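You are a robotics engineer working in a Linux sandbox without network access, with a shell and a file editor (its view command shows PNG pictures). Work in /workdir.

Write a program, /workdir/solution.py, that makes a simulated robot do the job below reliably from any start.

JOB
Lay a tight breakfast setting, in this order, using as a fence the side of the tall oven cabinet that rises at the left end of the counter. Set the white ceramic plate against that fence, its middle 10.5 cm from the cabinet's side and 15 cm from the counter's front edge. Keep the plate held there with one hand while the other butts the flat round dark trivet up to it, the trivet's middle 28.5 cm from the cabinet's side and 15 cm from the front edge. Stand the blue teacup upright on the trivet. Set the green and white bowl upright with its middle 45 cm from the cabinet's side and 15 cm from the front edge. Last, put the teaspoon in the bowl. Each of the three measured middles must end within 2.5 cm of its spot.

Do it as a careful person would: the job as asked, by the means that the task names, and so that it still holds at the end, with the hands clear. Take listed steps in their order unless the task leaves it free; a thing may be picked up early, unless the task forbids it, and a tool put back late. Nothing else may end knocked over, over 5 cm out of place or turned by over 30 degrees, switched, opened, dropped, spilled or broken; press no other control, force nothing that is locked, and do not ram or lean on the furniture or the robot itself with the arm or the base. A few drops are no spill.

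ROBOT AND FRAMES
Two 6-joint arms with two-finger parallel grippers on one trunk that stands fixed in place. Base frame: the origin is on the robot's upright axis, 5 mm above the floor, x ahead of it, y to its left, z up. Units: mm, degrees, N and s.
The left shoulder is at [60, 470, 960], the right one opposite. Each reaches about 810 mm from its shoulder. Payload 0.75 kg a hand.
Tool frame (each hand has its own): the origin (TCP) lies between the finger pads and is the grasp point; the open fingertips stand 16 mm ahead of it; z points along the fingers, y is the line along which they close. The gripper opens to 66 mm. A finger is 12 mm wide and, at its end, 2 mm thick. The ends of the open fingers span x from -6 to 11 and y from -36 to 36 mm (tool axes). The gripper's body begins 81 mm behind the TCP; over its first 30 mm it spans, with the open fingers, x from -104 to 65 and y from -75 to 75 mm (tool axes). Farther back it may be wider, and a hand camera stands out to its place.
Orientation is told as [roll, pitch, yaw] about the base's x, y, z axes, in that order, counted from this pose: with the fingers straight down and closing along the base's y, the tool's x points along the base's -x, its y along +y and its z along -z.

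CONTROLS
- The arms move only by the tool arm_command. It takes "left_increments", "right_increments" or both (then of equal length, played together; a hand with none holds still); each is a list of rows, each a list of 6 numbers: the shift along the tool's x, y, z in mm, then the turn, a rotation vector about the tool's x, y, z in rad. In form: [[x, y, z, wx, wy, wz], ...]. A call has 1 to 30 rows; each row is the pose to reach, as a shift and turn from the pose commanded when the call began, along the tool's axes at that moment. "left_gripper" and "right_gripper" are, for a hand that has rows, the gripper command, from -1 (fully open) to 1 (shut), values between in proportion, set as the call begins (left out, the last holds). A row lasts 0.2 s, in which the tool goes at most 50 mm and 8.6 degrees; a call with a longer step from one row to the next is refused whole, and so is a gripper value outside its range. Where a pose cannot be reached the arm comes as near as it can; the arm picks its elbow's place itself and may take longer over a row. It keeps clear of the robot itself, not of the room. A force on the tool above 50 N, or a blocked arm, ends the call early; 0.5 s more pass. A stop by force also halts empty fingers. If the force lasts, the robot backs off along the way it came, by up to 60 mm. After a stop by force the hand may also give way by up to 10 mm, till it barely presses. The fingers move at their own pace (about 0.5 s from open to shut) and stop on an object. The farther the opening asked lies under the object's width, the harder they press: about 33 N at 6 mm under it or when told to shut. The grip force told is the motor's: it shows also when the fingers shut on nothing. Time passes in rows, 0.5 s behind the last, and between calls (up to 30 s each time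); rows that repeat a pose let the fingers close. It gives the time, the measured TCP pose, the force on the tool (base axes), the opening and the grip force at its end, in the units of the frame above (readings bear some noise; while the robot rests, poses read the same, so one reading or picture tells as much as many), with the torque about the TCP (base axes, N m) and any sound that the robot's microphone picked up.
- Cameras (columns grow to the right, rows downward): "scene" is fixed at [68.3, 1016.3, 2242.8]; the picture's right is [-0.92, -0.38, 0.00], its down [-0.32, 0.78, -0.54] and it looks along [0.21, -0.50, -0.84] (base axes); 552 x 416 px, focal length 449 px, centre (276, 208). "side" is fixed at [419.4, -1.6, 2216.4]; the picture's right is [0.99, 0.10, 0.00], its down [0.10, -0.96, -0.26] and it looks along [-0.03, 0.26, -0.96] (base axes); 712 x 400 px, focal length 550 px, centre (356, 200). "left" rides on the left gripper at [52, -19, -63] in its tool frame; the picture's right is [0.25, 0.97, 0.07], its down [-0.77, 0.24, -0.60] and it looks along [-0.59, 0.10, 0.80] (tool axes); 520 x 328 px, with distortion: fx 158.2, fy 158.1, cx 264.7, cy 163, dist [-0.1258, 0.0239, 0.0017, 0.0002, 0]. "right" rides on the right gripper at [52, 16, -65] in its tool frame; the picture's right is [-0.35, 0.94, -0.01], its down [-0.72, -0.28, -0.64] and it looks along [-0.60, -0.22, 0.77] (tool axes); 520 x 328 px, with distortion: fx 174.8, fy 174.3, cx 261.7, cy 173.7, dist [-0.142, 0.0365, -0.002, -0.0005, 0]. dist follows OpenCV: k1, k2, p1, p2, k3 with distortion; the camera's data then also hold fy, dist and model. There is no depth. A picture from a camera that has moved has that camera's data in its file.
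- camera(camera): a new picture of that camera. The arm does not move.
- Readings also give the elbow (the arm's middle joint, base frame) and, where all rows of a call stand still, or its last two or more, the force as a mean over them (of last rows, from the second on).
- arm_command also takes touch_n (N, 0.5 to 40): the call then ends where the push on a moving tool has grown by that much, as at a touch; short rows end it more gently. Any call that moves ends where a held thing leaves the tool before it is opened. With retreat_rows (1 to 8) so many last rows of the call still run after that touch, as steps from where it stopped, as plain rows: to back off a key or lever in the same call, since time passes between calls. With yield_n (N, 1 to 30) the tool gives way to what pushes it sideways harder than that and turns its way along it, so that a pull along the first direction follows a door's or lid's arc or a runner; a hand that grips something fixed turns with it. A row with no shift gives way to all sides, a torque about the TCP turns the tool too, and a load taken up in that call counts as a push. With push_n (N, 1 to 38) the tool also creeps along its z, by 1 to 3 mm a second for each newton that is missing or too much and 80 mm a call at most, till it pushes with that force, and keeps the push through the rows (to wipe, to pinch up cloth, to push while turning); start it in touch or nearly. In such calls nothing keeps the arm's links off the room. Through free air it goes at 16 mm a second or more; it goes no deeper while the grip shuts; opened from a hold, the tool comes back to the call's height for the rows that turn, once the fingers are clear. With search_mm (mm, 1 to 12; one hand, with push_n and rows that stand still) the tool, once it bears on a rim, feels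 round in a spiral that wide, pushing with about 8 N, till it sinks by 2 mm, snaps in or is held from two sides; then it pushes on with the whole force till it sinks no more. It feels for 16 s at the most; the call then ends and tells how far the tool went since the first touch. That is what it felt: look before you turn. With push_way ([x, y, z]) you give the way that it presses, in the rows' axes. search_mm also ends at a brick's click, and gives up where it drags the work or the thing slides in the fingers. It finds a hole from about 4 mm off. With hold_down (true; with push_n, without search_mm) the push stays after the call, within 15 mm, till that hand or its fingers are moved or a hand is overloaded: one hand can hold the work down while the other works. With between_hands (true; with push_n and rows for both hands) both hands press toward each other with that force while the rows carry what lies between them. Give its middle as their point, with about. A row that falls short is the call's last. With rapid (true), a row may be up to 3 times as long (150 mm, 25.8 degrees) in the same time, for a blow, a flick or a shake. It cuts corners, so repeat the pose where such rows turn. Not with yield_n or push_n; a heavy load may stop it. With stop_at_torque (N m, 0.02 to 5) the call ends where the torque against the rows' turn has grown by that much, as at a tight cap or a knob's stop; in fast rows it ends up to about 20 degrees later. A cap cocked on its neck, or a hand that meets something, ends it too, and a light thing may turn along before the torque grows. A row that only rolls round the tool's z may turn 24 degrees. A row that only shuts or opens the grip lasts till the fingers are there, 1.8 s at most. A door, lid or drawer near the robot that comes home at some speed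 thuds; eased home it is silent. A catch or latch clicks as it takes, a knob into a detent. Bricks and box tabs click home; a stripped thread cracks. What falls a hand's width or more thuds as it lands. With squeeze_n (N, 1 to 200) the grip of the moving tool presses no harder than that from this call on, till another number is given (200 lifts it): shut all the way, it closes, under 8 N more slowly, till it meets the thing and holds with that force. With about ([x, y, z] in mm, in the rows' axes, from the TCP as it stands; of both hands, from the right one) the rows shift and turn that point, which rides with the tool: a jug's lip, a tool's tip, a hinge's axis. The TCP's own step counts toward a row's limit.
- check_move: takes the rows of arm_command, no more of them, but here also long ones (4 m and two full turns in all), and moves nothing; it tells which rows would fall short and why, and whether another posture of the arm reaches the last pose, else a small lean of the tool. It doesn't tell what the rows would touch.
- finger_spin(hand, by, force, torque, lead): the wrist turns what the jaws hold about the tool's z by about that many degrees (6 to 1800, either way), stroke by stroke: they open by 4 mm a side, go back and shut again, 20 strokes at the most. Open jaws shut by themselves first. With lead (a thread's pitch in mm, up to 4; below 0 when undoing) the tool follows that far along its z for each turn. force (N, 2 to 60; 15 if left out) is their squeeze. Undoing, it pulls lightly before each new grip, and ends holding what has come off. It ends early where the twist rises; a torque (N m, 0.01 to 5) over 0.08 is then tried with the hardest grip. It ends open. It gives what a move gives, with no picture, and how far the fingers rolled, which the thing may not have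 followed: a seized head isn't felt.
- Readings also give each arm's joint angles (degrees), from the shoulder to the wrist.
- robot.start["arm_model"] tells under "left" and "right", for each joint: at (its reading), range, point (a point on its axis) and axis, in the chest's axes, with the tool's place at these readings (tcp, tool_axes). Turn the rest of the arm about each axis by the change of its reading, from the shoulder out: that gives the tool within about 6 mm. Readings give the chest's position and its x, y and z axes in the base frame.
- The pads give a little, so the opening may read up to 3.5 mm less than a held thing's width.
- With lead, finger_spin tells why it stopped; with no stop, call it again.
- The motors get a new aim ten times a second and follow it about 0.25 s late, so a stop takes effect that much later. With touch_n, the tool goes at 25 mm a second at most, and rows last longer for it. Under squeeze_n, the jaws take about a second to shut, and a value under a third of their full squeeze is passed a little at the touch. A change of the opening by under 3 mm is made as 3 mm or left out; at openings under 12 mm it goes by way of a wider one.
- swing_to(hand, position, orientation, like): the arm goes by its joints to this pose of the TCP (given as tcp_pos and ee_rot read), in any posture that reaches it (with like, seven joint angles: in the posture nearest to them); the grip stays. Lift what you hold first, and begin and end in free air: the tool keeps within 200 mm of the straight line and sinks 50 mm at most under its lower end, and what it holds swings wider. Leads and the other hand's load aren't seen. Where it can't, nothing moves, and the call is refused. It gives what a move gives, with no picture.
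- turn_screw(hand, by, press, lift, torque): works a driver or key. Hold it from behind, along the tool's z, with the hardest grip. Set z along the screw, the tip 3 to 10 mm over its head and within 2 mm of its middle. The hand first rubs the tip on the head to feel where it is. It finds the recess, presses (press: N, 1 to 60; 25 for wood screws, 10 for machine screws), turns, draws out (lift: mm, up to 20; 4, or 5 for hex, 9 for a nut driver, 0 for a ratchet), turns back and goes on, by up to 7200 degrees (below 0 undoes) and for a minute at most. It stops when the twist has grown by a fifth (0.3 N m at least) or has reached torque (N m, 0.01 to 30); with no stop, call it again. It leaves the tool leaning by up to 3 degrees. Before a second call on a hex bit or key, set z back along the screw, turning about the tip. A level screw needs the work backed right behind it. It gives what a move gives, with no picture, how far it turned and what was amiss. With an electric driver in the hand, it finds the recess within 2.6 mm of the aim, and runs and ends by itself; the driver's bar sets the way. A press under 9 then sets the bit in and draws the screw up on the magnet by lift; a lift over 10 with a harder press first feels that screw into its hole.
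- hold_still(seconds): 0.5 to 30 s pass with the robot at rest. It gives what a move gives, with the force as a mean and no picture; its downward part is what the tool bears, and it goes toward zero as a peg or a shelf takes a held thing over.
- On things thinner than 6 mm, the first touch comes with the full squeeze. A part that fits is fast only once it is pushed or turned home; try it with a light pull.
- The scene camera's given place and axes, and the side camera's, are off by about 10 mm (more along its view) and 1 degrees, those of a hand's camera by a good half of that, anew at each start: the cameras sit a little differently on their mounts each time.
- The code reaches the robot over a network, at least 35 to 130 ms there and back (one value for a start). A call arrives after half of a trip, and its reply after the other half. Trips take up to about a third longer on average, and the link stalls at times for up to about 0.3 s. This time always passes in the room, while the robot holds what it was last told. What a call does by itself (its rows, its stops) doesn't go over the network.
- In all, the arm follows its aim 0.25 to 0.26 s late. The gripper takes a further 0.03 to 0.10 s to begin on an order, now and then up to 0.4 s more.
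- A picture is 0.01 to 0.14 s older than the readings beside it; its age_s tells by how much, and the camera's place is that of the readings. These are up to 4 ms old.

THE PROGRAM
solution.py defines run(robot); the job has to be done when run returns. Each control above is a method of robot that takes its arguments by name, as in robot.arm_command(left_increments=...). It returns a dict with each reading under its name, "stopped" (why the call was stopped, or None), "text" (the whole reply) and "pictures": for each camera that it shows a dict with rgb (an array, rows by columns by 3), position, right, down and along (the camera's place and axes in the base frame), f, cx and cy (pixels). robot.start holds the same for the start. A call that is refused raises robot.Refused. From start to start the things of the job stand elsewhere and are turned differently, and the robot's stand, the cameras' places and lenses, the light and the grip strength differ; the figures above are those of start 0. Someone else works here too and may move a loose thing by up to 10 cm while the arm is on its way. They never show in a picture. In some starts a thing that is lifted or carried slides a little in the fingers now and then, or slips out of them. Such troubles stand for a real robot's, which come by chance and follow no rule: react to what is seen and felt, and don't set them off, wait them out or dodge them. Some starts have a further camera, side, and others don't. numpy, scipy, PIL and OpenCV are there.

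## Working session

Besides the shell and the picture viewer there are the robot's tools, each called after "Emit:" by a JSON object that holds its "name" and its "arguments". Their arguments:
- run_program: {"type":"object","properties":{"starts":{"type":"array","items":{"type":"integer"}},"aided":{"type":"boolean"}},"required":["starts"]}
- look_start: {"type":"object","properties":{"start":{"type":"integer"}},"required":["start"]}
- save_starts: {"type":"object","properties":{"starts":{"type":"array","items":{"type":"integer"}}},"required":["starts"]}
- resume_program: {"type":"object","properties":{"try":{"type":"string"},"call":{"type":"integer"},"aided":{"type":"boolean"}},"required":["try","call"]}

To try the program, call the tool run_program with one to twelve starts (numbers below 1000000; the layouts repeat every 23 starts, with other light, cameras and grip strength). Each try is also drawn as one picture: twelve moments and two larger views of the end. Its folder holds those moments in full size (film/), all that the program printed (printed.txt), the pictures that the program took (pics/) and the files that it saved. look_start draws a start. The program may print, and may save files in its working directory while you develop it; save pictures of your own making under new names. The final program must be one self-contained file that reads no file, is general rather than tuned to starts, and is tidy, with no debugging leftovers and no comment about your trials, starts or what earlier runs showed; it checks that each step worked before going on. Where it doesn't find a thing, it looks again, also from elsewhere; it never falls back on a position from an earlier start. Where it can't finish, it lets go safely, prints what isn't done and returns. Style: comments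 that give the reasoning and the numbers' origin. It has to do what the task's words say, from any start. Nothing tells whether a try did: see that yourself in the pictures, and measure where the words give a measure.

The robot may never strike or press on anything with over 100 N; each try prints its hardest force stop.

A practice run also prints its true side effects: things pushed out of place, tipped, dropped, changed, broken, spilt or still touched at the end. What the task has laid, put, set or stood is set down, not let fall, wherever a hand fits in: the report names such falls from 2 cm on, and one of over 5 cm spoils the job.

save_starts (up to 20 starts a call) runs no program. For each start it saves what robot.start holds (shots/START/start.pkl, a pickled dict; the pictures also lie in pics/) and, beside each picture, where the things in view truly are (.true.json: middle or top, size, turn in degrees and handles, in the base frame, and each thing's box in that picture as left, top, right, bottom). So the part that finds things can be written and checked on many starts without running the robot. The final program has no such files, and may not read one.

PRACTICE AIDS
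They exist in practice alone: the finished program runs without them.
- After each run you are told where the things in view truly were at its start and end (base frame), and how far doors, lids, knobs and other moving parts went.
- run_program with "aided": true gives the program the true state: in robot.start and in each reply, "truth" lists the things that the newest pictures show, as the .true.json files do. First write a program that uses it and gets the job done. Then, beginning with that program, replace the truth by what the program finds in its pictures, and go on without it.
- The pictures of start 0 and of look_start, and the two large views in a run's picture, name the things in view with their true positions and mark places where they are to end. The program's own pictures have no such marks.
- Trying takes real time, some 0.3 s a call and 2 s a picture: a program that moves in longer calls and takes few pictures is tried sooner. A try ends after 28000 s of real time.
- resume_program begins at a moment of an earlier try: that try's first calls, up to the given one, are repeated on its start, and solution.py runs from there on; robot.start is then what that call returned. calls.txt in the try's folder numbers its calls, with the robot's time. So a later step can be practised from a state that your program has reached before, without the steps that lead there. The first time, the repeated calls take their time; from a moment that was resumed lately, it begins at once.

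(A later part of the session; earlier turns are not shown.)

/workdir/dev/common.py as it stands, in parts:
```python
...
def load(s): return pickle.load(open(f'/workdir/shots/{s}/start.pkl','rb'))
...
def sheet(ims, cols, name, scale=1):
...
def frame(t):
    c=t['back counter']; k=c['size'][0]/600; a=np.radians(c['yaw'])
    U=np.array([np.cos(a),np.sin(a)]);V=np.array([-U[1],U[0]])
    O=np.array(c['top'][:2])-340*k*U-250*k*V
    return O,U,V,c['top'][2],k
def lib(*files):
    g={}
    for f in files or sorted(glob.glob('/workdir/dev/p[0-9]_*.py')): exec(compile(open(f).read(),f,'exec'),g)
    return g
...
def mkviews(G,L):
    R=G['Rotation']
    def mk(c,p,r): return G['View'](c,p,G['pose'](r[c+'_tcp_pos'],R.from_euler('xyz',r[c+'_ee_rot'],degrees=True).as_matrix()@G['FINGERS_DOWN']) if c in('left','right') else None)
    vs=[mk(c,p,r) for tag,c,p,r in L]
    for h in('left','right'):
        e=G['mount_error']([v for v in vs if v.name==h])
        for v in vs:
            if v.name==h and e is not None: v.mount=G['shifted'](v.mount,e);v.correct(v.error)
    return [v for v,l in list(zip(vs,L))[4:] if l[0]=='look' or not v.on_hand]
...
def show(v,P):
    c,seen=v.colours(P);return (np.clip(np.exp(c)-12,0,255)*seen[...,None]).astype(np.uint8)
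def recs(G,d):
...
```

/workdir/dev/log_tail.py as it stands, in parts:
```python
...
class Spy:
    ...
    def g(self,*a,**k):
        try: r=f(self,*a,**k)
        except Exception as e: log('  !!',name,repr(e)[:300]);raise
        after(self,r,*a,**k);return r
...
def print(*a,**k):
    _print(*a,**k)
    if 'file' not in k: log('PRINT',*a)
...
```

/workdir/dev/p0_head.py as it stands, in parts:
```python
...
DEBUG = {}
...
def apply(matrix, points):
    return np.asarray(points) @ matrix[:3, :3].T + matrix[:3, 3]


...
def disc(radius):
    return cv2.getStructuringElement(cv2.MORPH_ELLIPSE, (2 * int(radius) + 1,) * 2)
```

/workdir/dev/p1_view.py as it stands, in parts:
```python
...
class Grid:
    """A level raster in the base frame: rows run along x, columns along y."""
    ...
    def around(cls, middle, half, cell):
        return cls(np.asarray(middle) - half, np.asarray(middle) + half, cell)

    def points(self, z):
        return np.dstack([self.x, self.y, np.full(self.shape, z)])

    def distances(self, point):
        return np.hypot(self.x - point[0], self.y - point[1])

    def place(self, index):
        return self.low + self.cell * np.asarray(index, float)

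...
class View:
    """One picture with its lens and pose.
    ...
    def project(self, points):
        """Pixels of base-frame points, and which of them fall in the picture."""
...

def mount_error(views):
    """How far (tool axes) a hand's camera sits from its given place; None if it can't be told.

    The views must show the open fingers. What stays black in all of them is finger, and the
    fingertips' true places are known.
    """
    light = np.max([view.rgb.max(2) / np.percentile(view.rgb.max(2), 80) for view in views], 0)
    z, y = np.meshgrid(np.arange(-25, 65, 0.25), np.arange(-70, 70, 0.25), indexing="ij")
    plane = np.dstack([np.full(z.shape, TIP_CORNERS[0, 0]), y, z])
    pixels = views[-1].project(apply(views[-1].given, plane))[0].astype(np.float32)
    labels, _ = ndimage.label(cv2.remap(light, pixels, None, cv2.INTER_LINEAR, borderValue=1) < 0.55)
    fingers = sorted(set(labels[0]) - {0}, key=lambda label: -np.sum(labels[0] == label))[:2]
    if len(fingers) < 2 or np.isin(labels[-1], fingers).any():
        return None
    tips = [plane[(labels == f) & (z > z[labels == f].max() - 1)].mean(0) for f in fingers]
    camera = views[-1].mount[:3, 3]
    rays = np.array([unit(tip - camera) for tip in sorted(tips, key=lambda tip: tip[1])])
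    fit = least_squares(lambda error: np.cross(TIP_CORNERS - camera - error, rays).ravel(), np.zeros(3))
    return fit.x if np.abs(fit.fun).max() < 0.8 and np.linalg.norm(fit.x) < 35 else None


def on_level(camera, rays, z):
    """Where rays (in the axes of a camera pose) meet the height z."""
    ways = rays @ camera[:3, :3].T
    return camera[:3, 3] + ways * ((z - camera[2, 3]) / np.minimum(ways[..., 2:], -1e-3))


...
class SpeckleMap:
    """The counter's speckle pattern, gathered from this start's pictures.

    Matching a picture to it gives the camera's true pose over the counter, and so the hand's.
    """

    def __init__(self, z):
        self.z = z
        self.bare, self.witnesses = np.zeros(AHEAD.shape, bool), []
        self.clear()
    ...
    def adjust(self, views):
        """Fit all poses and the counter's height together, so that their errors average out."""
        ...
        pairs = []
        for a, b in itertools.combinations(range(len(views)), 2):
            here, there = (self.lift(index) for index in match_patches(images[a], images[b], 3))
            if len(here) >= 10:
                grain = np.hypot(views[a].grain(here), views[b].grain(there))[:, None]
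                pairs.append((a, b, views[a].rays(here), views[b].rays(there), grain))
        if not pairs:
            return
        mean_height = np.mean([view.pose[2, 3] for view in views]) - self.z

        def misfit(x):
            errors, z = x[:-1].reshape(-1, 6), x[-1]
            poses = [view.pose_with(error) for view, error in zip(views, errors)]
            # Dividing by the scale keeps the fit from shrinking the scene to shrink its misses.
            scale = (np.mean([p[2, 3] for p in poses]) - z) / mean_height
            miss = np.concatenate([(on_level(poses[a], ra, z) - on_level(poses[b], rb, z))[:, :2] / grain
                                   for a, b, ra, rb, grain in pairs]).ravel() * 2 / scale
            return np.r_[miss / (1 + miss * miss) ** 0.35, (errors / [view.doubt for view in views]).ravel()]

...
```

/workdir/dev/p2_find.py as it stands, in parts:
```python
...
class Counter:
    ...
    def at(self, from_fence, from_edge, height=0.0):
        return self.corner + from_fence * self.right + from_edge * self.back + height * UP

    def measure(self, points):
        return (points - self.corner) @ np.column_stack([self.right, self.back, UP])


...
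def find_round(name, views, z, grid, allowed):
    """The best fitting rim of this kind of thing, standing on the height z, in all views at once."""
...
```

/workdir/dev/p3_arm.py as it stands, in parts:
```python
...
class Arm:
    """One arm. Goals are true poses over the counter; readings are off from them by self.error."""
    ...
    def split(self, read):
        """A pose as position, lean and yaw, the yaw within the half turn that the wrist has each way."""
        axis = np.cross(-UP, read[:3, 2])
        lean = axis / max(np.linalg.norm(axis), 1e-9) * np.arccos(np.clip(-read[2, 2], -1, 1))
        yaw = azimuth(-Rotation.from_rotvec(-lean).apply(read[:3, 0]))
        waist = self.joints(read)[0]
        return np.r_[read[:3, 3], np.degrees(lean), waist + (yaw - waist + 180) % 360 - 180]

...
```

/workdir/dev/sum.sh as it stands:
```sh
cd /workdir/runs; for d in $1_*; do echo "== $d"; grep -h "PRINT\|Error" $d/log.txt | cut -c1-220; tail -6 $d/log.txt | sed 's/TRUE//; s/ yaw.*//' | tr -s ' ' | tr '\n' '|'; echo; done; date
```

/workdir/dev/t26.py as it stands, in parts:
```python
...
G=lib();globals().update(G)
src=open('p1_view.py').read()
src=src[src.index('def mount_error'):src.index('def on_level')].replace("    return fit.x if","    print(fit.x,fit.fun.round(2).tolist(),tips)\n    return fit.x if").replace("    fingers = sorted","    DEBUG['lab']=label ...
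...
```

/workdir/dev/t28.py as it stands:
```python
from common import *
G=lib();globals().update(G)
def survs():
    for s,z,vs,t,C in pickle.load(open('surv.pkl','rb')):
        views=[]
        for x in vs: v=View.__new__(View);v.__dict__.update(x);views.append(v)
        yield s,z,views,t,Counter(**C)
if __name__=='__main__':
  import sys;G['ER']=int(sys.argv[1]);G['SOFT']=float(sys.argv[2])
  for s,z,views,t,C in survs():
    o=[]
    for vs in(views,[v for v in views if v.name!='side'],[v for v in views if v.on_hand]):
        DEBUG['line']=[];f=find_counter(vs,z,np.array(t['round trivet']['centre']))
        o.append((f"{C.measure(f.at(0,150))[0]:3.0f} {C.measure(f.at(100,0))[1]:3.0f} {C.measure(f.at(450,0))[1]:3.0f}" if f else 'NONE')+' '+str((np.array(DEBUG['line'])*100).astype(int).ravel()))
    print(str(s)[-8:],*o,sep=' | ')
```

```bash
cd /workdir/dev; sh sum.sh 015
```

```text
== 015_start12
PRINT Setback: the right arm was stopped: stopped in row 6 (right hand): the force on the tool passed its limit at 50 N (the readings are from after the stop); the commanded pose is now the measured one.
PRINT Setback: the right arm was stopped: stopped in row 6 (right hand): the force on the tool passed its limit at 50 N (the readings are from after the stop); the commanded pose is now the measured one.
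PRINT Setback: the right arm was stopped: stopped in row 7 (right hand): the force on the tool passed its limit at 50 N (the readings are from after the stop); the commanded pose is now the measured one.
PRINT Setback: the right arm was stopped: stopped in row 7 (right hand): the force on the tool passed its limit at 50 N (the readings are from after the stop); the commanded pose is now the measured one.
PRINT Setback: the right arm was stopped: stopped in row 7 (right hand): the force on the tool passed its limit at 50 N (the readings are from after the stop); the commanded pose is now the measured one.
PRINT Setback: the right arm was stopped: stopped in row 6 (right hand): the force on the tool passed its limit at 50 N (the readings are from after the stop); the commanded pose is now the measured one.
PRINT Setback: the right arm was stopped: stopped in row 6 (right hand): the force on the tool passed its limit at 50 N (the readings are from after the stop); the commanded pose is now the measured one.
PRINT Setback: the right arm was stopped: stopped in row 6 (right hand): the force on the tool passed its limit at 50 N (the readings are from after the stop); the commanded pose is now the measured one.
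PRINT Setback: the right arm was stopped: stopped in row 6 (right hand): the force on the tool passed its limit at 50 N (the readings are from after the stop); the commanded pose is now the measured one.
PRINT Setback: the right arm was stopped: stopped in row 7 (right hand): the force on the tool passed its limit at 50 N (the readings are from after the stop); the commanded pose is now the measured one.
PRINT Setback: the right arm was stopped: stopped in row 6 (right hand): the force on the tool passed its limit at 50 N (the readings are from after the stop); the commanded pose is now the measured one.
PRINT Setback: the right arm was stopped: stopped in row 7 (right hand): the force on the tool passed its limit at 50 N (the readings are from after the stop); the commanded pose is now the measured one.
PRINT Setback: the right arm was stopped: stopped in row 6 (right hand): the force on the tool passed its limit at 50 N (the readings are from after the stop); the commanded pose is now the measured one.
PRINT Setback: the right arm was stopped: stopped in row 7 (right hand): the force on the tool passed its limit at 50 N (the readings are from after the stop); the commanded pose is now the measured one.
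PRINT Setback: the right arm was stopped: stopped in row 6 (right hand): the force on the tool passed its limit at 50 N (the readings are from after the stop); the commanded pose is now the measured one.
PRINT Setback: the right arm was stopped: stopped in row 6 (right hand): the force on the tool passed its limit at 50 N (the readings are from after the stop); the commanded pose is now the measured one.
PRINT Setback: the right arm was stopped: stopped in row 7 (right hand): the force on the tool passed its limit at 50 N (the readings are from after the stop); the commanded pose is now the measured one.
PRINT Not done: putting the trivet in its place; putting the cup in its place; putting the bowl in its place; putting the spoon in its place.
81.434448828|plate [ 95. 151.] z[ 0. 20.] tilt 0|trivet [508. 77.] z[-1. 11.] tilt 0|cup [394. 321.] z[ 0. 62.] tilt 0|bowl [715. 91.] z[ 0. 64.] tilt 0|spoon [552. 302.] z[ 0. 14.] tilt 0|
== 015_start15
PRINT noside
PRINT Setback: the right arm was stopped: stopped in row 3 (right hand): the force on the tool passed its limit at 50 N (the readings are from after the stop); the commanded pose is now the measured one.
PRINT Setback: the right arm was stopped: stopped in row 4 (right hand): the force on the tool passed its limit at 50 N (the readings are from after the stop); the commanded pose is now the measured one.
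PRINT Setback: the right arm was stopped: stopped in row 3 (right hand): the force on the tool passed its limit at 50 N (the readings are from after the stop); the commanded pose is now the measured one.
PRINT Setback: the right arm was stopped: stopped in row 4 (right hand): the force on the tool passed its limit at 50 N (the readings are from after the stop); the commanded pose is now the measured one.
PRINT Setback: the trivet is nowhere to be seen.
PRINT Setback: the left arm was stopped: stopped in row 10 (left hand): the force on the tool passed its limit at 53 N (the readings are from after the stop); the commanded pose is now the measured one.
PRINT Setback: the trivet is nowhere to be seen.
PRINT Setback: the trivet is nowhere to be seen.
PRINT Setback: the trivet is nowhere to be seen.
PRINT Setback: the trivet is nowhere to be seen.
PRINT Setback: the trivet is nowhere to be seen.
PRINT Setback: the trivet is nowhere to be seen.
PRINT Setback: the trivet is nowhere to be seen.
PRINT Not done: holding the plate while the trivet was butted up to it: only the hand that held the plate can reach there; putting the trivet in its place; putting the cup in its place; putting the bowl in its place; put
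268.978946635|plate [ 95. 129.] z[ 0. 20.] tilt 0|trivet [253. 142.] z[-1. 11.] tilt 0|cup [270. 150.] z[10. 72.] tilt 0|bowl [441. 144.] z[ 0. 67.] tilt 0|spoon [462. 156.] z[ 1. 90.] tilt 34|
== 015_start18
PRINT noside
PRINT Setback: the right arm was stopped: stopped in row 6 (right hand): the force on the tool passed its limit at 52 N (the readings are from after the stop); the commanded pose is now the measured one.
PRINT Setback: the right arm was stopped: stopped in row 4 (right hand): the force on the tool passed its limit at 55 N (the readings are from after the stop); the commanded pose is now the measured one.
PRINT Setback: the right arm was stopped: stopped in row 3 (right hand): the force on the tool passed its limit at 52 N (the readings are from after the stop); the commanded pose is now the measured one.
PRINT Setback: the right arm was stopped: stopped in row 4 (right hand): the force on the tool passed its limit at 56 N (the readings are from after the stop); the commanded pose is now the measured one.
PRINT Setback: the right arm was stopped: stopped in row 6 (right hand): the force on the tool passed its limit at 52 N (the readings are from after the stop); the commanded pose is now the measured one.
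PRINT Setback: the right arm was stopped: stopped in row 6 (right hand): the force on the tool passed its limit at 51 N (the readings are from after the stop); the commanded pose is now the measured one.
PRINT Setback: the right arm was stopped: stopped in row 10 (right hand): the force on the tool passed its limit at 50 N (the readings are from after the stop); the commanded pose is now the measured one.
PRINT Setback: the right arm was stopped: stopped in row 4 (right hand): the force on the tool passed its limit at 51 N (the readings are from after the stop); the commanded pose is now the measured one.
PRINT Setback: the right arm was stopped: stopped in row 4 (right hand): the force on the tool passed its limit at 53 N (the readings are from after the stop); the commanded pose is now the measured one.
PRINT Setback: the right arm was stopped: stopped in row 3 (right hand): the force on the tool passed its limit at 53 N (the readings are from after the stop); the commanded pose is now the measured one.
PRINT Setback: the right arm was stopped: stopped in row 6 (right hand): the force on the tool passed its limit at 52 N (the readings are from after the stop); the commanded pose is now the measured one.
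PRINT Setback: the right arm was stopped: stopped in row 6 (right hand): the force on the tool passed its limit at 51 N (the readings are from after the stop); the commanded pose is now the measured one.
PRINT Setback: the right arm was stopped: stopped in row 6 (right hand): the force on the tool passed its limit at 50 N (the readings are from after the stop); the commanded pose is now the measured one.
PRINT Setback: the right arm was stopped: stopped in row 4 (right hand): the force on the tool passed its limit at 54 N (the readings are from after the stop); the commanded pose is now the measured one.
PRINT Setback: the right arm was stopped: stopped in row 6 (right hand): the force on the tool passed its limit at 52 N (the readings are from after the stop); the commanded pose is now the measured one.
PRINT Setback: the right arm was stopped: stopped in row 4 (right hand): the force on the tool passed its limit at 52 N (the readings are from after the stop); the commanded pose is now the measured one.
PRINT Setback: the right arm was stopped: stopped in row 5 (right hand): the force on the tool passed its limit at 53 N (the readings are from after the stop); the commanded pose is now the measured one.
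PRINT Not done: putting the trivet in its place; putting the cup in its place; putting the bowl in its place; putting the spoon in its place.
81.72964981400001|plate [ 97. 147.] z[ 0. 20.] tilt 0|trivet [480. 103.] z[-1. 11.] tilt 0|cup [478. 274.] z[ 0. 62.] tilt 0|bowl [773. 103.] z[ 0. 72.] tilt 0|spoon [628. 280.] z[ 0. 15.] tilt 0|
== 015_start3
PRINT Not done: holding the plate while the trivet was butted up to it: only the hand that held the plate can reach there.
149.687705304|plate [100. 161.] z[ 0. 20.] tilt 0|trivet [269. 149.] z[-2. 10.] tilt 0|cup [270. 151.] z[10. 72.] tilt 0|bowl [467. 145.] z[ 0. 69.] tilt 0|spoon [443. 161.] z[ 2. 93.] tilt 34|
== 015_start4
PRINT noside
PRINT Setback: the right arm was stopped: stopped in row 7 (right hand): the force on the tool passed its limit at 50 N (the readings are from after the stop); the commanded pose is now the measured one.
PRINT Setback: the right arm was stopped: stopped in row 7 (right hand): the force on the tool passed its limit at 52 N (the readings are from after the stop); the commanded pose is now the measured one.
PRINT Setback: the right arm was stopped: stopped in row 6 (right hand): the force on the tool passed its limit at 50 N (the readings are from after the stop); the commanded pose is now the measured one.
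PRINT Setback: the right arm was stopped: stopped in row 11 (right hand): the force on the tool passed its limit at 50 N (the readings are from after the stop); the commanded pose is now the measured one.
PRINT Setback: the right arm was stopped: stopped in row 1 (right hand): the force on the tool passed its limit at 55 N (the readings are from after the stop); the commanded pose is now the measured one.
PRINT Setback: the right arm was stopped: stopped in row 5 (right hand): the force on the tool passed its limit at 50 N (the readings are from after the stop); the commanded pose is now the measured one.
PRINT Setback: the right arm was stopped: stopped in row 5 (right hand): the force on the tool passed its limit at 50 N (the readings are from after the stop); the commanded pose is now the measured one.
PRINT Setback: the right arm was stopped: stopped in row 6 (right hand): the force on the tool passed its limit at 50 N (the readings are from after the stop); the commanded pose is now the measured one.
PRINT Setback: the right arm was stopped: stopped in row 6 (right hand): the force on the tool passed its limit at 50 N (the readings are from after the stop); the commanded pose is now the measured one.
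PRINT Setback: the right arm was stopped: stopped in row 5 (right hand): the force on the tool passed its limit at 51 N (the readings are from after the stop); the commanded pose is now the measured one.
PRINT Setback: the right arm was stopped: stopped in row 6 (right hand): the force on the tool passed its limit at 50 N (the readings are from after the stop); the commanded pose is now the measured one.
PRINT Setback: the right arm was stopped: stopped in row 6 (right hand): the force on the tool passed its limit at 50 N (the readings are from after the stop); the commanded pose is now the measured one.
PRINT Setback: the right arm was stopped: stopped in row 10 (right hand): the force on the tool passed its limit at 50 N (the readings are from after the stop); the commanded pose is now the measured one.
PRINT Setback: the right arm was stopped: stopped in row 4 (right hand): the force on the tool passed its limit at 50 N (the readings are from after the stop); the commanded pose is now the measured one.
PRINT Setback: the right arm was stopped: stopped in row 11 (right hand): the force on the tool passed its limit at 62 N (the readings are from after the stop); the commanded pose is now the measured one.
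PRINT Setback: the right arm was stopped: stopped in row 6 (right hand): the force on the tool passed its limit at 75 N (the readings are from after the stop); the commanded pose is now the measured one.
PRINT Setback: the right arm was stopped: stopped in row 6 (right hand): the force on the tool passed its limit at 54 N (the readings are from after the stop); the commanded pose is now the measured one.
PRINT Not done: putting the trivet in its place; putting the cup in its place; putting the bowl in its place; putting the spoon in its place.
83.0634005|plate [ 96. 147.] z[ 0. 20.] tilt 0|trivet [469. 108.] z[-1. 11.] tilt 0|cup [443. 260.] z[ 0. 62.] tilt 0|bowl [689. 96.] z[ 0. 64.] tilt 0|spoon [636. 282.] z[ 0. 14.] tilt 0|
== 015_start5
PRINT noside
PRINT Setback: the plate is no longer seen where it was.
PRINT Not done: holding the plate while the trivet was butted up to it: only the hand that held the plate can reach there.
48.23753619|plate [103. 147.] z[ 0. 20.] tilt 0|trivet [299. 150.] z[-2. 10.] tilt 0|cup [303. 151.] z[10. 73.] tilt 0|bowl [461. 139.] z[ 0. 70.] tilt 0|spoon [454. 113.] z[ 1. 94.] tilt 33|
== 015_start7
PRINT Setback: the right arm was stopped: stopped in row 9 (right hand): the force on the tool passed its limit at 50 N (the readings are from after the stop); the commanded pose is now the measured one.
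PRINT Setback: the spoon is not between the fingers.
PRINT The setting is laid.
88.555769435|plate [ 95. 146.] z[-1. 19.] tilt 0|trivet [291. 159.] z[-2. 10.] tilt 0|cup [294. 156.] z[ 9. 72.] tilt 0|bowl [444. 146.] z[ 0. 68.] tilt 0|spoon [423. 127.] z[-1. 95.] tilt 36|
== 015_start8
PRINT The setting is laid.
73.63623525199999|plate [ 95. 151.] z[ 0. 20.] tilt 0|trivet [278. 157.] z[-1. 11.] tilt 0|cup [292. 157.] z[10. 72.] tilt 0|bowl [451. 157.] z[ 0. 71.] tilt 0|spoon [434. 177.] z[ 2. 95.] tilt 33|
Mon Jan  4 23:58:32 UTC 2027
```

```bash
cd /workdir/runs; sed -i 's/cut -c1-220;/cut -c7-110 | uniq -c;/' ../dev/sum.sh; f(){ echo == $1; awk '/grip r \(66.0,\)/{n++} n>=2' $1/log.txt | grep -v "locate\|PRINT\|plan" | head -$2 | cut -c1-130| sed 's/ o 6.*//; s/stopped in.*//; s/ z\[.*//'; }; f 015_start12 6; f 015_start18 7; f 015_start8 9;  f 014_start1 9; f 014_start2 9; grep -n "stopped\|passed" 015_start12/calls.txt | head -2 | cut -c1-600;  grep "find plate\|find trivet\|plan" 015_start3/log.txt | cut -c1-110 | sed 's/array//g' | head -32
```

```text
== 015_start12
   #65 grip r (66.0,) {} 66.0 [594.  51. 105.]
   #66 mv r [590.  51.  61.] miss [-0.3  0.3 -0.2 -0.   0.3 -0. ] J [ 28  -6   0 113   1  72 -40]
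  find trivet OK 0.83 r75.0 [513.  76.   0.]  TRUE [508.  77.]
   #71 mv r [590.  52.  11.] miss [-0.3 -0.2  7.3  0.1 -0.4 -0.2] J [ 28  -4   0 119   1  63 -40]
   #72 mv r [590.  52.   4.] miss [ 0.1 -0.4 14.3  0.6 -0.9  0.2] J [ 28  -4   0 119   1  63 -41]
  !! stroke Setback('the right arm was stopped: 
== 015_start18
   #59 grip r (66.0,) {} 65.9 [600.  89. 101.]
   #60 mv r [587.  87.  61.] miss [-1.3 -1.2 -1.8 -0.2  0.7 -0. ] J [ 39  27   0  74  -1  79 -32]
  find trivet OK 0.58 r75.0 [504. 102.   0.]  TRUE [487. 100.]
   #64 mv r [587.  85.  11.] miss [ 1.  -0.7 28.1  1.3 -1.3  0.1] J [ 39  26   0  79  -1  72 -32]
  !! stroke Setback('the right arm was stopped: 
   #66 grip r (66.0,) {} 65.9 [588.  86.  40.]
   #67 mv r [589.  85.  88.] miss [ 1.6  1.2 -6.9 -0.4  0.3 -0.4] J [ 39  25   0  74  -1  79 -33]
== 015_start8
   #74 grip r (66.0,) {} 66.0 [565.  63.  96.]
   #75 mv r [567.  64.  61.] miss [ 0.8  1.4  0.1  0.2  0.3 -0.2] J [ 38  29   0  63   1  91 -21]
  find trivet OK 0.65 r75.0 [492.  97.   0.]  TRUE [487. 100.]
   #80 mv r [567.  65.  11.] miss [-1.9 -0.7  5.9  0.1 -0.  -0. ] J [ 38  29   0  71   1  82 -21]
   #81 mv r [567.  67.   5.] miss [-3.8 -1.3 11.8  0.3 -0.1 -0. ] J [ 38  29   0  71   1  82 -21]
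   #82 mv r [355. 130.  11.] miss [ 2.6  1.   4.8  0.2 -0.1 -0.1] J [ 42  51   0  42  26  50 -36]
   #83 mv r [356. 127.   6.] miss [ 2.7 -0.1  9.   1.3  0.1 -1.1] J [ 42  49   0  46  27  47 -37]
   #84 mv r [367. 127.  27.] miss [-0.9 -0.7 -7.3 -0.8  0.7  0.2] J [ 41  46   0  51  28  47 -38]
   #85 grip r (66.0,) {} 66.0 [368. 126.  19.]
== 014_start1
   #67 grip r (66.0,) {} 66.0 [578.  95. 107.]
   #68 mv r [576.  96.  61.] miss [-2.4 -2.4 -2.3 -0.3  0.7 -0.1] J [ 38  34   0  56  -1  94 -42]
   #69 mv r [576.  96.  61.] miss [ 0.5  1.  -2.6  0.   0.6 -0. ] J [ 38  35   0  55  -1  94 -42]
  find trivet OK 0.98 r75.0 [495. 109.   0.]  TRUE [488. 100.]
   #74 mv r [575.  95.  11.] miss [ 0.5  1.1  6.4  0.4 -0.  -0.2] J [ 38  35   0  62  -1  86 -42]
   #75 mv r [358. 135.  10.] miss [ 1.3 -1.9  3.5 -0.1  0.1 -0.2] J [ 43  50   0  47  36  50 -53]
   #76 mv r [356. 134.  10.] miss [ 2.1 -2.5  3.3 -0.1  0.2 -0.1] J [ 43  50   0  47  36  50 -53]
   #77 mv r [370. 134.  25.] miss [ -2.4   1.8 -14.5  -0.8   0.6   0.2] J [ 42  48   0  51  37  50 -54]
   #78 grip r (66.0,) {} 66.0 [368. 131.  11.]
== 014_start2
   #73 grip r (66.0,) {} 65.9 [570.  86. 103.]
   #74 mv r [568.  86.  61.] miss [ 0.3 -1.4 -1.7 -0.1  0.4 -0.4] J [ 38  18   0  83  -1  80 -41]
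  find trivet OK 0.79 r72.0 [487. 103.   0.]  TRUE [487. 100.]
   #79 mv r [567.  86.  11.] miss [-0.3 -0.7  5.1  0.   0.1  0.1] J [ 38  20   0  88  -1  72 -41]
   #81 mv r [348. 133.  12.] miss [ 3.5  0.7  4.   0.  -0.4 -0.3] J [ 48  47   0  45  13  68 -35]
   #82 mv r [348. 130.  12.] miss [ 5.1  0.5  4.2  0.4 -0.4 -0.3] J [ 48  46   0  47  13  66 -36]
   #83 mv r [360. 132.  28.] miss [ -2.6   2.1 -11.8  -0.9   0.7   0.5] J [ 47  44   0  50  13  66 -36]
   #84 grip r (66.0,) {} 65.9 [358. 130.  16.]
   #85 mv r [370. 127.  62.] miss [ -0.4   1.9 -11.8  -0.4   0.4   0.1] J [ 46  41   0  49  13  71 -36]
  find trivet OK 0.83 r75.0 [483.  99.   0.]  TRUE [489. 100.] z[-2. 10.] tilt 0 yaw -95.0
  find plate OK 0.76 r97.0 [295. 148.   0.]  TRUE [301. 149.] z[ 0. 20.] tilt 0 yaw -95.0
  plan 11 left (([295.,  48.,  22.]), ([ -4., -45.,   0., -95.])) (([105.,  49.,  22.]), (
  find plate OK 1.13 r97.0 [295. 149.   0.]  TRUE [301. 149.] z[ 0. 20.] tilt 0 yaw -95.0
  plan 1 left (([295.,  48.,  22.]), ([ -4., -45.,   0., -95.])) (([105.,  49.,  22.]), ([
  find plate OK 1.07 r97.0 [295. 149.   0.]  TRUE [301. 149.] z[ 0. 20.] tilt 0 yaw -95.0
  find plate OK 0.93 r97.0 [116. 152.   0.]  TRUE [119. 151.] z[-2. 24.] tilt 2 yaw -95.0
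  find plate OK 0.96 r97.0 [ 95. 152.   0.]  TRUE [ 98. 151.] z[-2. 25.] tilt 2 yaw -95.0
  plan 8 right (([562.,  81.,  16.]), ([ 0., -0.,  0., 72.])) (([343., 133.,  17.]), ([14.
  plan 8 right (([562.,  81.,  16.]), ([ 0., -0.,  0., 72.])) (([343., 133.,  17.]), ([14.
  find trivet OK 0.87 r72.0 [485.  99.   0.]  TRUE [489. 100.] z[-2. 10.] tilt 0 yaw -95.0
  plan 5 right (([561.,  82.,  16.]), ([ 0., -0.,  0., 72.])) (([337., 134.,  17.]), ([14.
  find trivet OK 0.81 r75.0 [484.  99.   0.]  TRUE [489. 100.] z[-2. 10.] tilt 0 yaw -95.0
  find trivet OK 0.91 r72.0 [269. 148.   0.]  TRUE [269. 149.] z[-2. 10.] tilt 0 yaw -93.0
  find plate OK 1.11 r97.0 [ 93. 152.   0.]  TRUE [ 96. 151.] z[-3. 26.] tilt 2 yaw -94.0
  plan 15 right (([366., 276.,  58.]), ([ 32., -24.,   0.,  62.])) (([251., 116.,  67.]), 
  plan 11 right (([366., 276.,  58.]), ([ 32., -24.,   0.,  62.])) (([251., 116.,  67.]), 
  find trivet OK 0.56 r75.0 [267. 149.   0.]  TRUE [269. 149.] z[-2. 10.] tilt 0 yaw -93.0 HELD TRUE [276. 150
  plan 10 left (([93., 52., 22.]), ([ -4., -45.,   0., -95.])) (([105.,  49.,  22.]), ([ -
  find plate OK 1.10 r97.0 [ 94. 151.   0.]  TRUE [ 96. 151.] z[ 0. 20.] tilt 0 yaw -94.0
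  plan 1 left (([94., 51., 22.]), ([ -4., -45.,   0., -95.])) (([105.,  49.,  22.]), ([ -4
  find plate OK 1.08 r97.0 [ 94. 151.   0.]  TRUE [ 96. 151.] z[ 0. 20.] tilt 0 yaw -94.0
  find plate OK 0.79 r97.0 [115. 151.   0.]  TRUE [118. 152.] z[ 0. 20.] tilt 0 yaw -95.0
  find plate OK 0.87 r97.0 [ 98. 149.   0.]  TRUE [101. 149.] z[-1. 21.] tilt 0 yaw -95.0
  plan inf
  plan inf
  plan 11 left (([186., 141.,  16.]), ([  0.,  -0.,   0., -89.])) (([200., 142.,  16.]), (
  find trivet OK 0.48 r72.0 [269. 148.   0.]  TRUE [269. 149.] z[-2. 10.] tilt 0 yaw -93.0
  plan 12 left (([256.,  71.,  16.]), ([  0.,  -0.,   0., -14.])) (([258.,  82.,  16.]), (
  find trivet OK 0.62 r72.0 [267. 149.   0.]  TRUE [269. 149.] z[-2. 10.] tilt 0 yaw -93.0
  plan 11 left (([198., 113.,  16.]), ([  0.,  -0.,   0., -67.])) (([208., 118.,  16.]), (
  find trivet OK 0.50 r75.0 [267. 150.   0.]  TRUE [269. 149.] z[-2. 10.] tilt 0 yaw -93.0
```

```bash
cd /workdir/dev; for s in 18 15 5 4; do echo == $s; grep "locate\|find" ../runs/015_start$s/log.txt | head -8 | sed 's/ z\[.*//'; done; cat > t29.py <<'E'
from common import *
import sys
G=lib();globals().update(G)
for d in sorted(glob.glob(f'/workdir/runs/{sys.argv[1]}_*')):
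    R=recs(G,d.split('/')[-1])
    if not R: continue
    r=R[0];O,U,V,z,k=frame(r['truth']);print(d[-11:],f"dz {r['z']-z:.0f}",(r['counter'].corner[:2]-O).round(),*[f"{v.name[:2]}{v.error.round().astype(int)}".replace('  ',' ') for v in r['views']])
E
python3 t29.py 015
```

```text
== 18
  locate right 333 [ 0. -0. -0.  0. -0.  0.]
  locate left 148 [ 25.8 -17.2 -17.5  -2.4   1.4  -2.6]
  locate left 149 [ 1.9 -1.9 -4.9 -1.6  1.1  0.8]
  locate scene 169 [ 18.   -6.3 -18.7   1.3   0.8   0.6]
  find trivet OK 0.73 r75.0 [501. 104.   0.]  TRUE [487. 100.]
  find plate OK 0.64 r101.0 [306. 157.   0.]  TRUE [299. 150.]
  find bowl OK 0.73 r81.0 [791. 109.   0.]  TRUE [773. 103.]
  find cup OK 0.67 r44.0 [490. 282.   0.] -95 TRUE [478. 274.]
== 15
  locate right 324 [ 0.  0. -0. -0.  0. -0.]
  locate left 105 [-3.7  0.9 -1.1 -2.3  2.2  0.2]
  locate left 137 [ 5.3 -2.   3.  -2.5  1.6 -0.4]
  locate scene 157 [-17.2   3.4 -18.   -0.8  -0.5  -1.6]
  find trivet OK 0.75 r75.0 [500.  97.   0.]  TRUE [487. 100.]
  find plate OK 0.68 r101.0 [307. 155.   0.]  TRUE [300. 151.]
  find bowl OK 0.72 r73.0 [694.  69.   0.]  TRUE [680.  77.]
  find cup OK 0.60 r44.0 [426. 318.   0.] 65 TRUE [412. 316.]
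== 5
  locate left 310 [ 0.  0.  0. -0.  0.  0.]
  locate left 210 [ 2.8 27.8 -1.3  0.4  0.6 -0.3]
  locate left 214 [ 2.  -1.6 -0.1  1.   0.   0.6]
  locate scene 167 [ 8.  10.2  9.7 -0.4  0.3 -0.3]
  find trivet OK 0.71 r75.0 [491. 104.   0.]  TRUE [501. 102.]
  find plate OK 0.72 r99.0 [300. 156.   0.]  TRUE [306. 152.]
  find bowl OK 0.66 r75.0 [763. 145.   0.]  TRUE [769. 139.]
  find cup OK 0.55 r44.0 [414. 390.   0.] -5 TRUE [424. 393.]
== 4
  locate right 337 [ 0. -0.  0.  0.  0.  0.]
  locate left 165 [22.8 -2.9 -5.5  1.4  0.9 -4.1]
  locate left 103 [ 0.9  1.2 -3.9  0.3  1.3 -0.3]
  locate scene 185 [ 23.6 -13.    4.2  -1.2  -0.5   1.4]
  find trivet OK 0.75 r75.0 [503. 100.   0.]  TRUE [488. 101.]
  find plate OK 0.67 r101.0 [308. 155.   0.]  TRUE [300. 150.]
  find bowl OK 0.74 r71.0 [708.  97.   0.]  TRUE [689.  96.]
  find cup OK 0.65 r44.0 [455. 264.   0.] -100 TRUE [443. 260.]
015_start12 dz -8 [4. 8.] ri[ 0 0 -5 -2 1 -2] le[-1 -1 4 3 -1 -2] si[6 5 5 0 0 0] sc[ 2 3 -2 0 -1 0]
015_start15 dz -5 [-4.  8.] ri[ 4 1 0 -3 -2 -1] le[-3 0 0 -3 1 1] le[ 0 -1 0 -3 0 1] sc[-2 -1 -1 -1 0 -1]
015_start18 dz -14 [0. 8.] ri[-5 -1 13 0 1 3] le[ 2 2 -6 -3 2 0] le[ 2 0 -6 -3 1 0] sc[10 -4 -5 1 1 0]
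/015_start3 dz 4 [ -4. -13.] ri[-2 -1 2 -1 -2 0] le[ 1 2 -1 1 2 0] le[0 0 1 1 2 1] si[-1 -2 2 0 0 0] sc[ 9 -3 -9 -1 0 0]
/015_start4 dz -9 [-2.  4.] ri[-7 -1 11 -1 1 3] le[ 2 0 -5 1 1 -1] le[ 2 1 -4 0 1 -1] sc[ 15 -7 -12 -1  0  0]
/015_start5 dz 0 [-2. -7.] le[ 0 1 -1 0 -1 1] le[-1 0 0 1 0 1] le[ 0 -2 0 1 0 1] sc[ 7 -1 9 0 0 0]
/015_start7 dz -1 [-1.  2.] ri[-3 4 0 -1 -3 5] le[ 0 -1 -1 2 -2 -1] le[ 1 -2 0 2 -1 -1] si[8 0 2 0 0 0] sc[ 7 -6 5 0 0 0]
/015_start8 dz 1 [ 7. -3.] ri[-3 6 0 0 -3 0] le[ 0 -2 -1 -1 1 3] le[ 2 -4 0 0 0 3] si[-1 -7 11 -1 0 0] sc[3 2 1 0 0 0]
```

```bash
cd /workdir/dev; cat > t30.py <<'E'
from common import *
import sys
G=lib();globals().update(G)
src=open('p1_view.py').read()
src=src[src.index('def mount_error'):src.index('def on_level')].replace("    return fit.x if","    DEBUG['tips']=tips\n    return fit.x if").replace("    fingers = sorted","    DEBUG['light']=light\n    fingers = sorted")
exec(src,G);ims=[]
for d in sorted(glob.glob('/workdir/runs/01[45]_*')):
  s=int(d.split('start')[1]);st=load(s)
  for h in('right','left'):
    a=Arm(type('R',(),dict(start=st)),h);vs=[];o=[]
    for f in sorted(glob.glob(f'{d}/pics/*_{h}.png'))[1:12]:
        p=dict(st['pictures'][h]);p['rgb']=cv2.imread(f)[:,:,::-1];vs.append(View(h,p,a.read))
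        e=G['mount_error'](vs)
        if len(vs) in(2,3,4,8): o.append(e)
        if len(vs)==2 and s in(18,4,15) and h=='right':
            for im in(vs[1].rgb,np.dstack([G['DEBUG']['light']*200]*3)):
                im=im.clip(0,255).astype(np.uint8).copy()
                for t in G['DEBUG']['tips']: cv2.circle(im,tuple(vs[0].project(apply(a.read,t))[0].round().astype(int).tolist()),3,(255,0,0),1)
                ims.append(im)
    print(s,h,*o)
sheet(ims,2,'v/a.png')
E
python3 t30.py
```

```text
1 right [-11.3   5.4   0.8] [-11.3   5.3   1. ] [-11.3   5.3   1. ] None
1 left [ 4.2 -5.7 -2.6] [ 4.2 -5.7 -2.6] [ 4.3 -5.7 -2.7] None
12 right
12 left
16 right
16 left [ 1.5 -1.  -0.2] [ 1.5 -1.  -0.2] [ 1.6 -1.  -0.3] None
2 right [-3.8  1.2  2.9] [-3.7  1.1  2.9] [-3.7  1.1  2.9] None
2 left None None [ 3.1 -2.4 -0.5] None
12 right [-2.4  0.5  1.2] [-2.4  0.5  1.2] [-2.4  0.5  1.2] [-2.4  0.5  1.2]
12 left [-9.4  5.1  7.3] [-3.1 -1.3 -3.4] [-3.1 -1.3 -3.4]
15 right [-6.7  0.4  5.2] [-6.7  0.4  5.2] [-6.7  0.4  5.2] None
15 left None [-1.6 -5.  -6.9] [-1.6 -5.  -6.9] None
18 right [-16.  -11.1  21.8] [-16.  -11.1  21.8] [-6.5 -1.4  2.1] [-6.5 -1.4  2.1]
18 left [-5.8 -1.2  7.7] [-5.8 -1.2  7.6] [-5.8 -1.2  7.6] None
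3 right [4.7 3.8 3.5] [4.7 3.8 3.5] [4.7 3.8 3.5] None
3 left None [ 6.1  2.9 -3. ] [ 6.   3.1 -2.7] None
4 right [-8.4 -8.9 17. ] [-8.4 -8.9 17. ] [-0.2  0.8  2.6] [-0.2  0.8  2.6]
4 left None None [-5.7 -5.2  3.9] None
5 right
5 left None [ 16.2  -1.5 -16.4] [ 16.2  -1.5 -16.4] [ 9.1 10.1 10.9]
7 right [-8.   2.4 -0.1] [-8.   2.4 -0. ] [-8.   2.4 -0. ] [-7.9  2.5 -0.2]
7 left [-4.8  5.2  6.1] [-4.8  5.2  6.1] [-4.8  5.2  6.1] None
8 right [-4.6  5.4 -3.6] [-4.6  5.4 -3.6] [-4.6  5.4 -3.6] None
8 left None [2.  1.  3.9] [2.  1.1 4. ] None
```

View /workdir/dev/v/a.png

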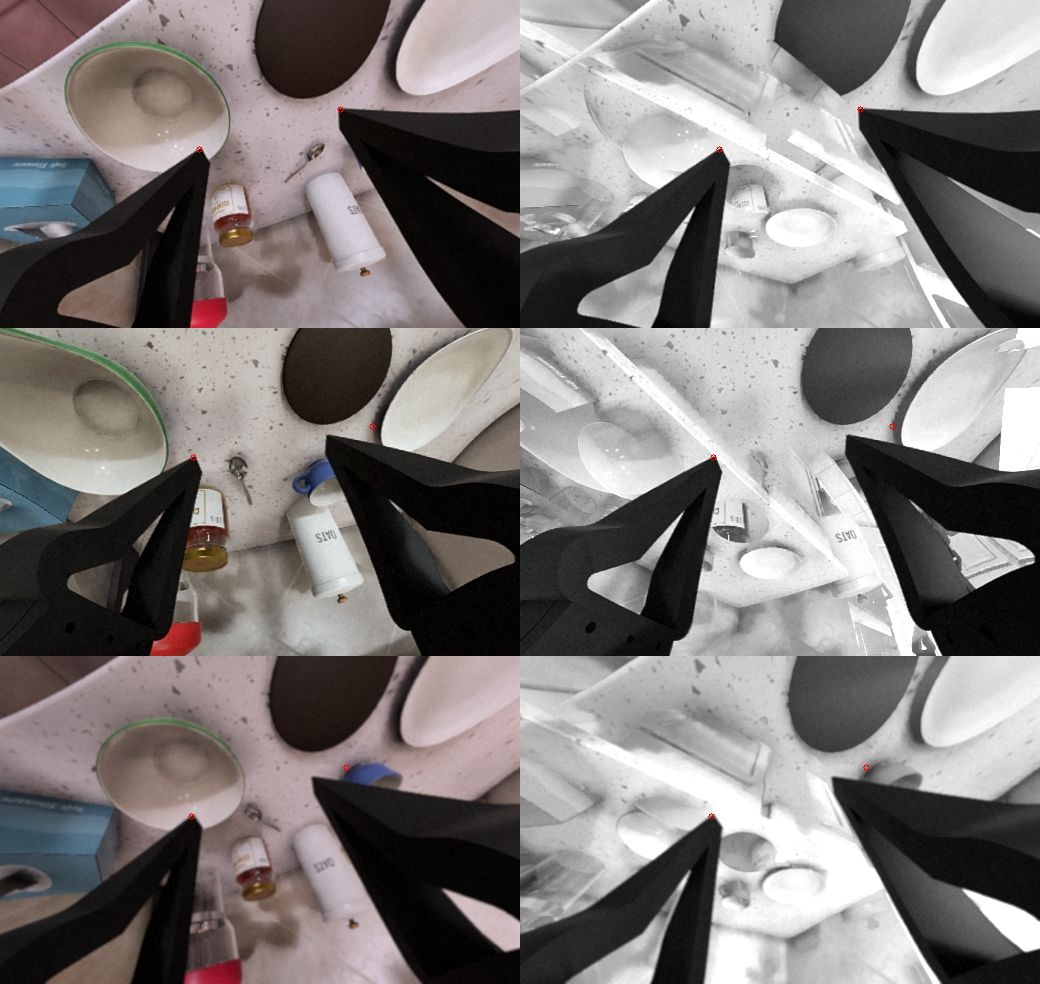

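```bash
cd /workdir/dev; python3 - <<'E'
s=open('p1_view.py').read()
s=s.replace('''    labels, _ = ndimage.label(cv2.remap(light, pixels, None, cv2.INTER_LINEAR, borderValue=1) < 0.55)
''','''    light = cv2.remap(light, pixels, None, cv2.INTER_LINEAR, borderValue=1)
    near_black = cv2.dilate((light < 0.36).astype(np.uint8), disc(8)) > 0  # shadows are only grey
    labels, _ = ndimage.label(near_black & (light < 0.55))
''')
s=s.replace("return np.r_[miss / (1 + miss * miss) ** 0.35, (errors / [view.doubt for view in views]).ravel()]","return np.r_[miss / (1 + miss * miss) ** 0.35, (unlikeliness @ (errors / doubts)).ravel()]")
s=s.replace('''        mean_height = np.mean(''','''        doubts = np.array([view.doubt for view in views])
        # One arm's error is much the same in all its views, so their spacing gives a good scale.
        alike = RHO * np.array([[a.name == b.name for a in views] for b in views]) + (1 - RHO) * np.eye(len(views))
        unlikeliness = np.linalg.inv(np.linalg.cholesky(alike))
        mean_height = np.mean(''')
s+="RHO=0.85\n"
open('p1_view.py','w').write(s)
E
sed -i "s/if len(vs)==2 and s in/if 0 and s in/; s/^sheet.*//; s/in(2,3,4,8)/in(2,3,4)/" t30.py; python3 t30.py | grep "\["; cat > t31.py <<'E'
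from t28 import *
import copy
def scale(views,z,t):
    a=[];b=[]
    for n,m in(('plate','side plate'),('trivet','round trivet'),('bowl','cereal bowl')):
        p=np.array(t[m]['centre'][:2],float);g=Grid.around(p,150,2.);f=find_round(n,views,z,g,g.distances(p)<35);a.append(p[0]+1j*p[1]);b.append(f.place[0]+1j*f.place[1])
    a=np.array(a);b=np.array(b);return 100*abs(((b-b.mean())*np.conj(a-a.mean())).sum()/(abs(a-a.mean())**2).sum())-100
L=[(s,z,v,t) for s,z,v,t,C in survs()][8:]
for s in(15,3,7,8): r=recs(G,f'015_start{s}')[0];L.append((s,r['z'],r['views'],r['truth']))
A=[]
for s,z,views,t in L:
    o=[]
    for rho in(0,.85,.96):
        G['RHO']=rho;vs=[copy.copy(v) for v in views if v.name!='side'];m=SpeckleMap(z);m.adjust(vs);m.adjust(vs);o.append(scale(vs,m.z,t))
    A.append(o);print(s,len(vs),np.array(o),round(scale(views,z,t),1))
print(np.sqrt(np.mean(np.square(A),0)).round(2).tolist())
E
python3 t31.py
```

```text
1 right [-11.3   5.4   0.8] [-11.3   5.3   1. ] [-11.3   5.3   1. ]
1 left [ 4.2 -5.7 -2.6] [ 4.2 -5.7 -2.6] [ 4.3 -5.7 -2.7]
16 left [ 1.5 -1.  -0.2] [ 1.5 -1.  -0.2] [ 1.6 -1.  -0.3]
2 right [-3.8  1.2  2.9] [-3.7  1.1  2.9] [-3.7  1.1  2.9]
2 left [-8.8  8.7 17.6] [ 3.1 -2.4 -0.8] [ 3.1 -2.4 -0.5]
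12 right [-2.4  0.5  1.2] [-2.4  0.5  1.2] [-2.4  0.5  1.2]
12 left [-8.3  4.1  5.8] [-3.1 -1.3 -3.4] [-3.1 -1.3 -3.4]
15 right [-6.7  0.4  5.2] [-6.7  0.4  5.2] [-6.7  0.4  5.2]
15 left None [-1.6 -5.  -6.9] [-1.6 -5.  -6.9]
18 right [-6.5 -1.4  2.1] [-6.5 -1.4  2.1] [-6.5 -1.4  2.1]
18 left [-5.8 -1.2  7.7] [-5.8 -1.2  7.6] [-5.8 -1.2  7.6]
3 right [4.7 3.8 3.5] [4.7 3.8 3.5] [4.7 3.8 3.5]
3 left [ 5.   3.6 -1.9] [ 6.1  2.9 -3. ] [ 6.   3.1 -2.7]
4 right [-2.7 -2.2  7.1] [-2.7 -2.2  7.1] [-0.2  0.8  2.6]
4 left None [-5.3 -5.9  2.7] [-5.7 -5.2  3.9]
5 left [ 16.3  -1.6 -16.6] [ 16.2  -1.5 -16.4] [ 16.2  -1.5 -16.4]
7 right [-8.   2.4 -0.1] [-8.   2.4 -0. ] [-8.   2.4 -0. ]
7 left [-4.8  5.2  6.1] [-4.8  5.2  6.1] [-4.8  5.2  6.1]
8 right [-4.6  5.4 -3.6] [-4.6  5.4 -3.6] [-4.6  5.4 -3.6]
8 left [2.  1.  3.9] [2.  1.  3.9] [2.  1.1 4. ]
2 4 [-0.3  0.2  0.6] -0.4
35 4 [1.  1.2 1.4] 0.8
4 4 [1.6 1.1 0.6] 0.9
5 4 [-0.4 -0.1  0.1] -0.7
6 4 [-0.3 -0.1  0.1] -0.4
7 4 [ 0.7 -0.1 -0.6] 0.7
8 4 [0.5 0.2 0.1] -0.7
013_start10 4 [0.2 0.2 0.4] 0.4
013_start7 5 [ 0.6 -0.2 -0.4] 0.6
014_start1 4 [1.5 1.2 1. ] 0.9
014_start16 4 [1.2 1.  0.9] 1.1
014_start2 4 [-0.7 -0.8 -1.5] -0.5
15 4 [2.3 2.1 2. ] 2.3
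3 4 [-1.3 -1.1 -0.8] -1.5
7 4 [0.7 0.4 0.3] 0.7
8 4 [ 0.6  0.2 -0. ] -1.0
[1.03, 0.87, 0.86]
```

```bash
cd /workdir/runs; g(){ cut -c1-150| sed 's/ J \[.*\] o/ o/; s/stopped in.*//; s/array//g; s/  */ /g'; }; grep -B9 -A9 "PRINT Setback: the spoon" 015_start7/log.txt | grep -v locate | g; grep "find trivet\|find plate" 015_start15/log.txt | sed 's/ z\[.*//' | g | awk 'NR>19' | head -22; grep -B3 "PRINT Setback: the left" 015_start15/log.txt | g;  grep -B2 -A3 "PRINT Setback" 015_start5/log.txt | g
```

```text
 find spoon OK 0.79 r75.0 [703. 93. 0.] 34 TRUE [700. 88.] z[-1. 14.] tilt 0 yaw -150.0
 plan 34 right (([681., 113., 15.]), ([-22., -13., 0., 34.])) (([411., 120., 74.]), ([ 38., -6., 0., 116.]))
 #258 grip r (30,) {} 29.7 [645. 95. 90.]
 #259 mv r [665. 103. 55.] miss [-0. -0.8 -0.3 0.1 0.2 0. ] o 29.7
 find spoon OK 0.71 r75.0 [703. 93. 0.] 34 TRUE [700. 88.] z[-1. 14.] tilt 0 yaw -150.0
 #264 mv r [681. 112. 11.] miss [-2. 3. 10.9 0.3 -0.4 0.7] o 29.0
 #265 mv r [684. 114. 1.] miss [-4. 5.9 20.5 0.9 -1. 1.2] o 28.7
 #266 grip r (0,) {'squeeze': 32} 0.0 [678. 112. 21.]
PRINT Setback: the spoon is not between the fingers.
 #267 grip r (30,) {} 28.3 [683. 116. 21.]
 #268 mv r [673. 109. 66.] miss [ 2. 1.7 1.5 0.4 -0.2 0.1] o 30.1
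 #269 mv r [647. 93. 131.] miss [ 0.7 1.7 -4. 0. -0.4 0.2] o 30.1
 #270 grip r (66.0,) {} 66.1 [645. 94. 128.]
 find spoon OK 0.69 r75.0 [706. 101. 0.] 36 TRUE [707. 93.] z[-4. 18.] tilt 13 yaw -148.0
 plan 34 right (([696., 104., 15.]), ([-22., -13., 0., 35.])) (([427., 140., 64.]), ([ 29., -16., 0., 105.]))
 #275 mv r [663. 85. 96.] miss [ 0. 0.4 2.4 -0.2 -0.3 0.2] o 66.1
 find trivet NO 0.36 r78.0 [460. 40. 0.] TRUE [253. 142.]
 find trivet NO 0.41 r78.0 [462. 11. 0.] TRUE [253. 142.]
 find trivet NO 0.28 r78.0 [266. 145. 0.] TRUE [253. 142.]
 find trivet NO 0.41 r72.0 [567. 75. 0.] TRUE [253. 142.]
 find plate OK 0.63 r103.0 [ 96. 145. 0.] TRUE [ 95. 136.]
 find plate OK 0.63 r103.0 [ 97. 146. 0.] TRUE [ 95. 136.]
 find plate OK 0.67 r103.0 [ 96. 147. 0.] TRUE [ 95. 136.]
 find plate OK 0.78 r101.0 [ 99. 147. 0.] TRUE [ 95. 136.]
 find plate OK 0.81 r103.0 [ 97. 146. 0.] TRUE [ 95. 136.]
 find plate OK 0.57 r95.0 [123. 162. 0.] TRUE [121. 142.]
 find plate OK 0.70 r103.0 [ 96. 139. 0.] TRUE [ 95. 129.]
 find trivet NO 0.25 r78.0 [265. 144. 0.] TRUE [253. 142.]
 find trivet NO 0.20 r75.0 [257. 150. 0.] TRUE [253. 142.]
 find trivet NO 0.34 r78.0 [265. 147. 0.] TRUE [253. 142.]
 find trivet NO 0.33 r75.0 [418. 40. 0.] TRUE [253. 142.]
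 find trivet NO 0.35 r78.0 [459. 34. 0.] TRUE [253. 142.]
 find trivet NO 0.40 r78.0 [462. 11. 0.] TRUE [253. 142.]
 find trivet NO 0.28 r75.0 [257. 150. 0.] TRUE [253. 142.]
 find trivet OK 0.43 r72.0 [568. 78. 0.] TRUE [253. 142.]
 find trivet NO 0.03 r78.0 [548. -6. 0.] TRUE [253. 142.]
 find trivet NO 0.23 r75.0 [263. 143. 0.] TRUE [253. 142.]
 find trivet NO 0.36 r78.0 [454. 43. 0.] TRUE [253. 142.]
 locate left 0 [-22.9 17.3 -0.4 0.9 -0.7 2.7]
 find plate OK 0.63 r103.0 [ 97. 146. 0.] TRUE [ 95. 136.] z[ 0. 20.] tilt 0 yaw -87.0
 !! stroke Setback('the left arm was stopped: 
PRINT Setback: the left arm was stopped: 
 locate left 143 [ 1.8 -2.9 1.6 0.6 -1.1 0.2]
 find plate OK 0.69 r101.0 [236. 199. 0.] TRUE [242. 195.] z[ 0. 20.] tilt 0 yaw -84.0
PRINT Setback: the plate is no longer seen where it was.
 plan 14 left (([263., 98., 22.]), ([ 14., -38., 0., 110.])) (([132., 49., 22.]), ([ 14., -38., 0., 110.]))
 #41 mv l [333. 24. 165.] miss [ 1.8 0.3 -0.9 -0.5 0.1 0.2] o 25.9
 #42 mv l [278. 42. 165.] miss [-1.1 1. -1.2 -0.6 -0.2 0.4] o 25.9
```

```bash
cd /workdir/dev; python3 - <<'E'
from common import *
G=lib();globals().update(G)
R=[r for r in recs(G,'015_start15') if r['name']=='trivet' and r['found']['score']<.45];ims=[]
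for r in R[:3]+[r for r in R if r['found']['score']>.405][:3]:
    C=r['counter'];g=Grid.around(C.at(400,120),260,2.);print(r['near'] is not None,round(r['found']['score'],2),C.measure(r['found']['place']))
    for v in r['views']:
        im=show(v,g.points(r['z']+9)).copy();im[abs(g.distances(r['found']['place'])-r['found']['radius'])<.8]=(255,0,0);ims.append(im[::-1,::-1])
sheet(ims,4,'v/a.png')
E
```

```text
True 0.36 [260.3 148.6   0. ]
True 0.36 [260.  148.9   0. ]
False 0.24 [259.9 148.8   0. ]
False 0.41 [461.7  11.1   0. ]
False 0.41 [566.6  74.5   0. ]
False 0.43 [568.   77.8   0. ]
```

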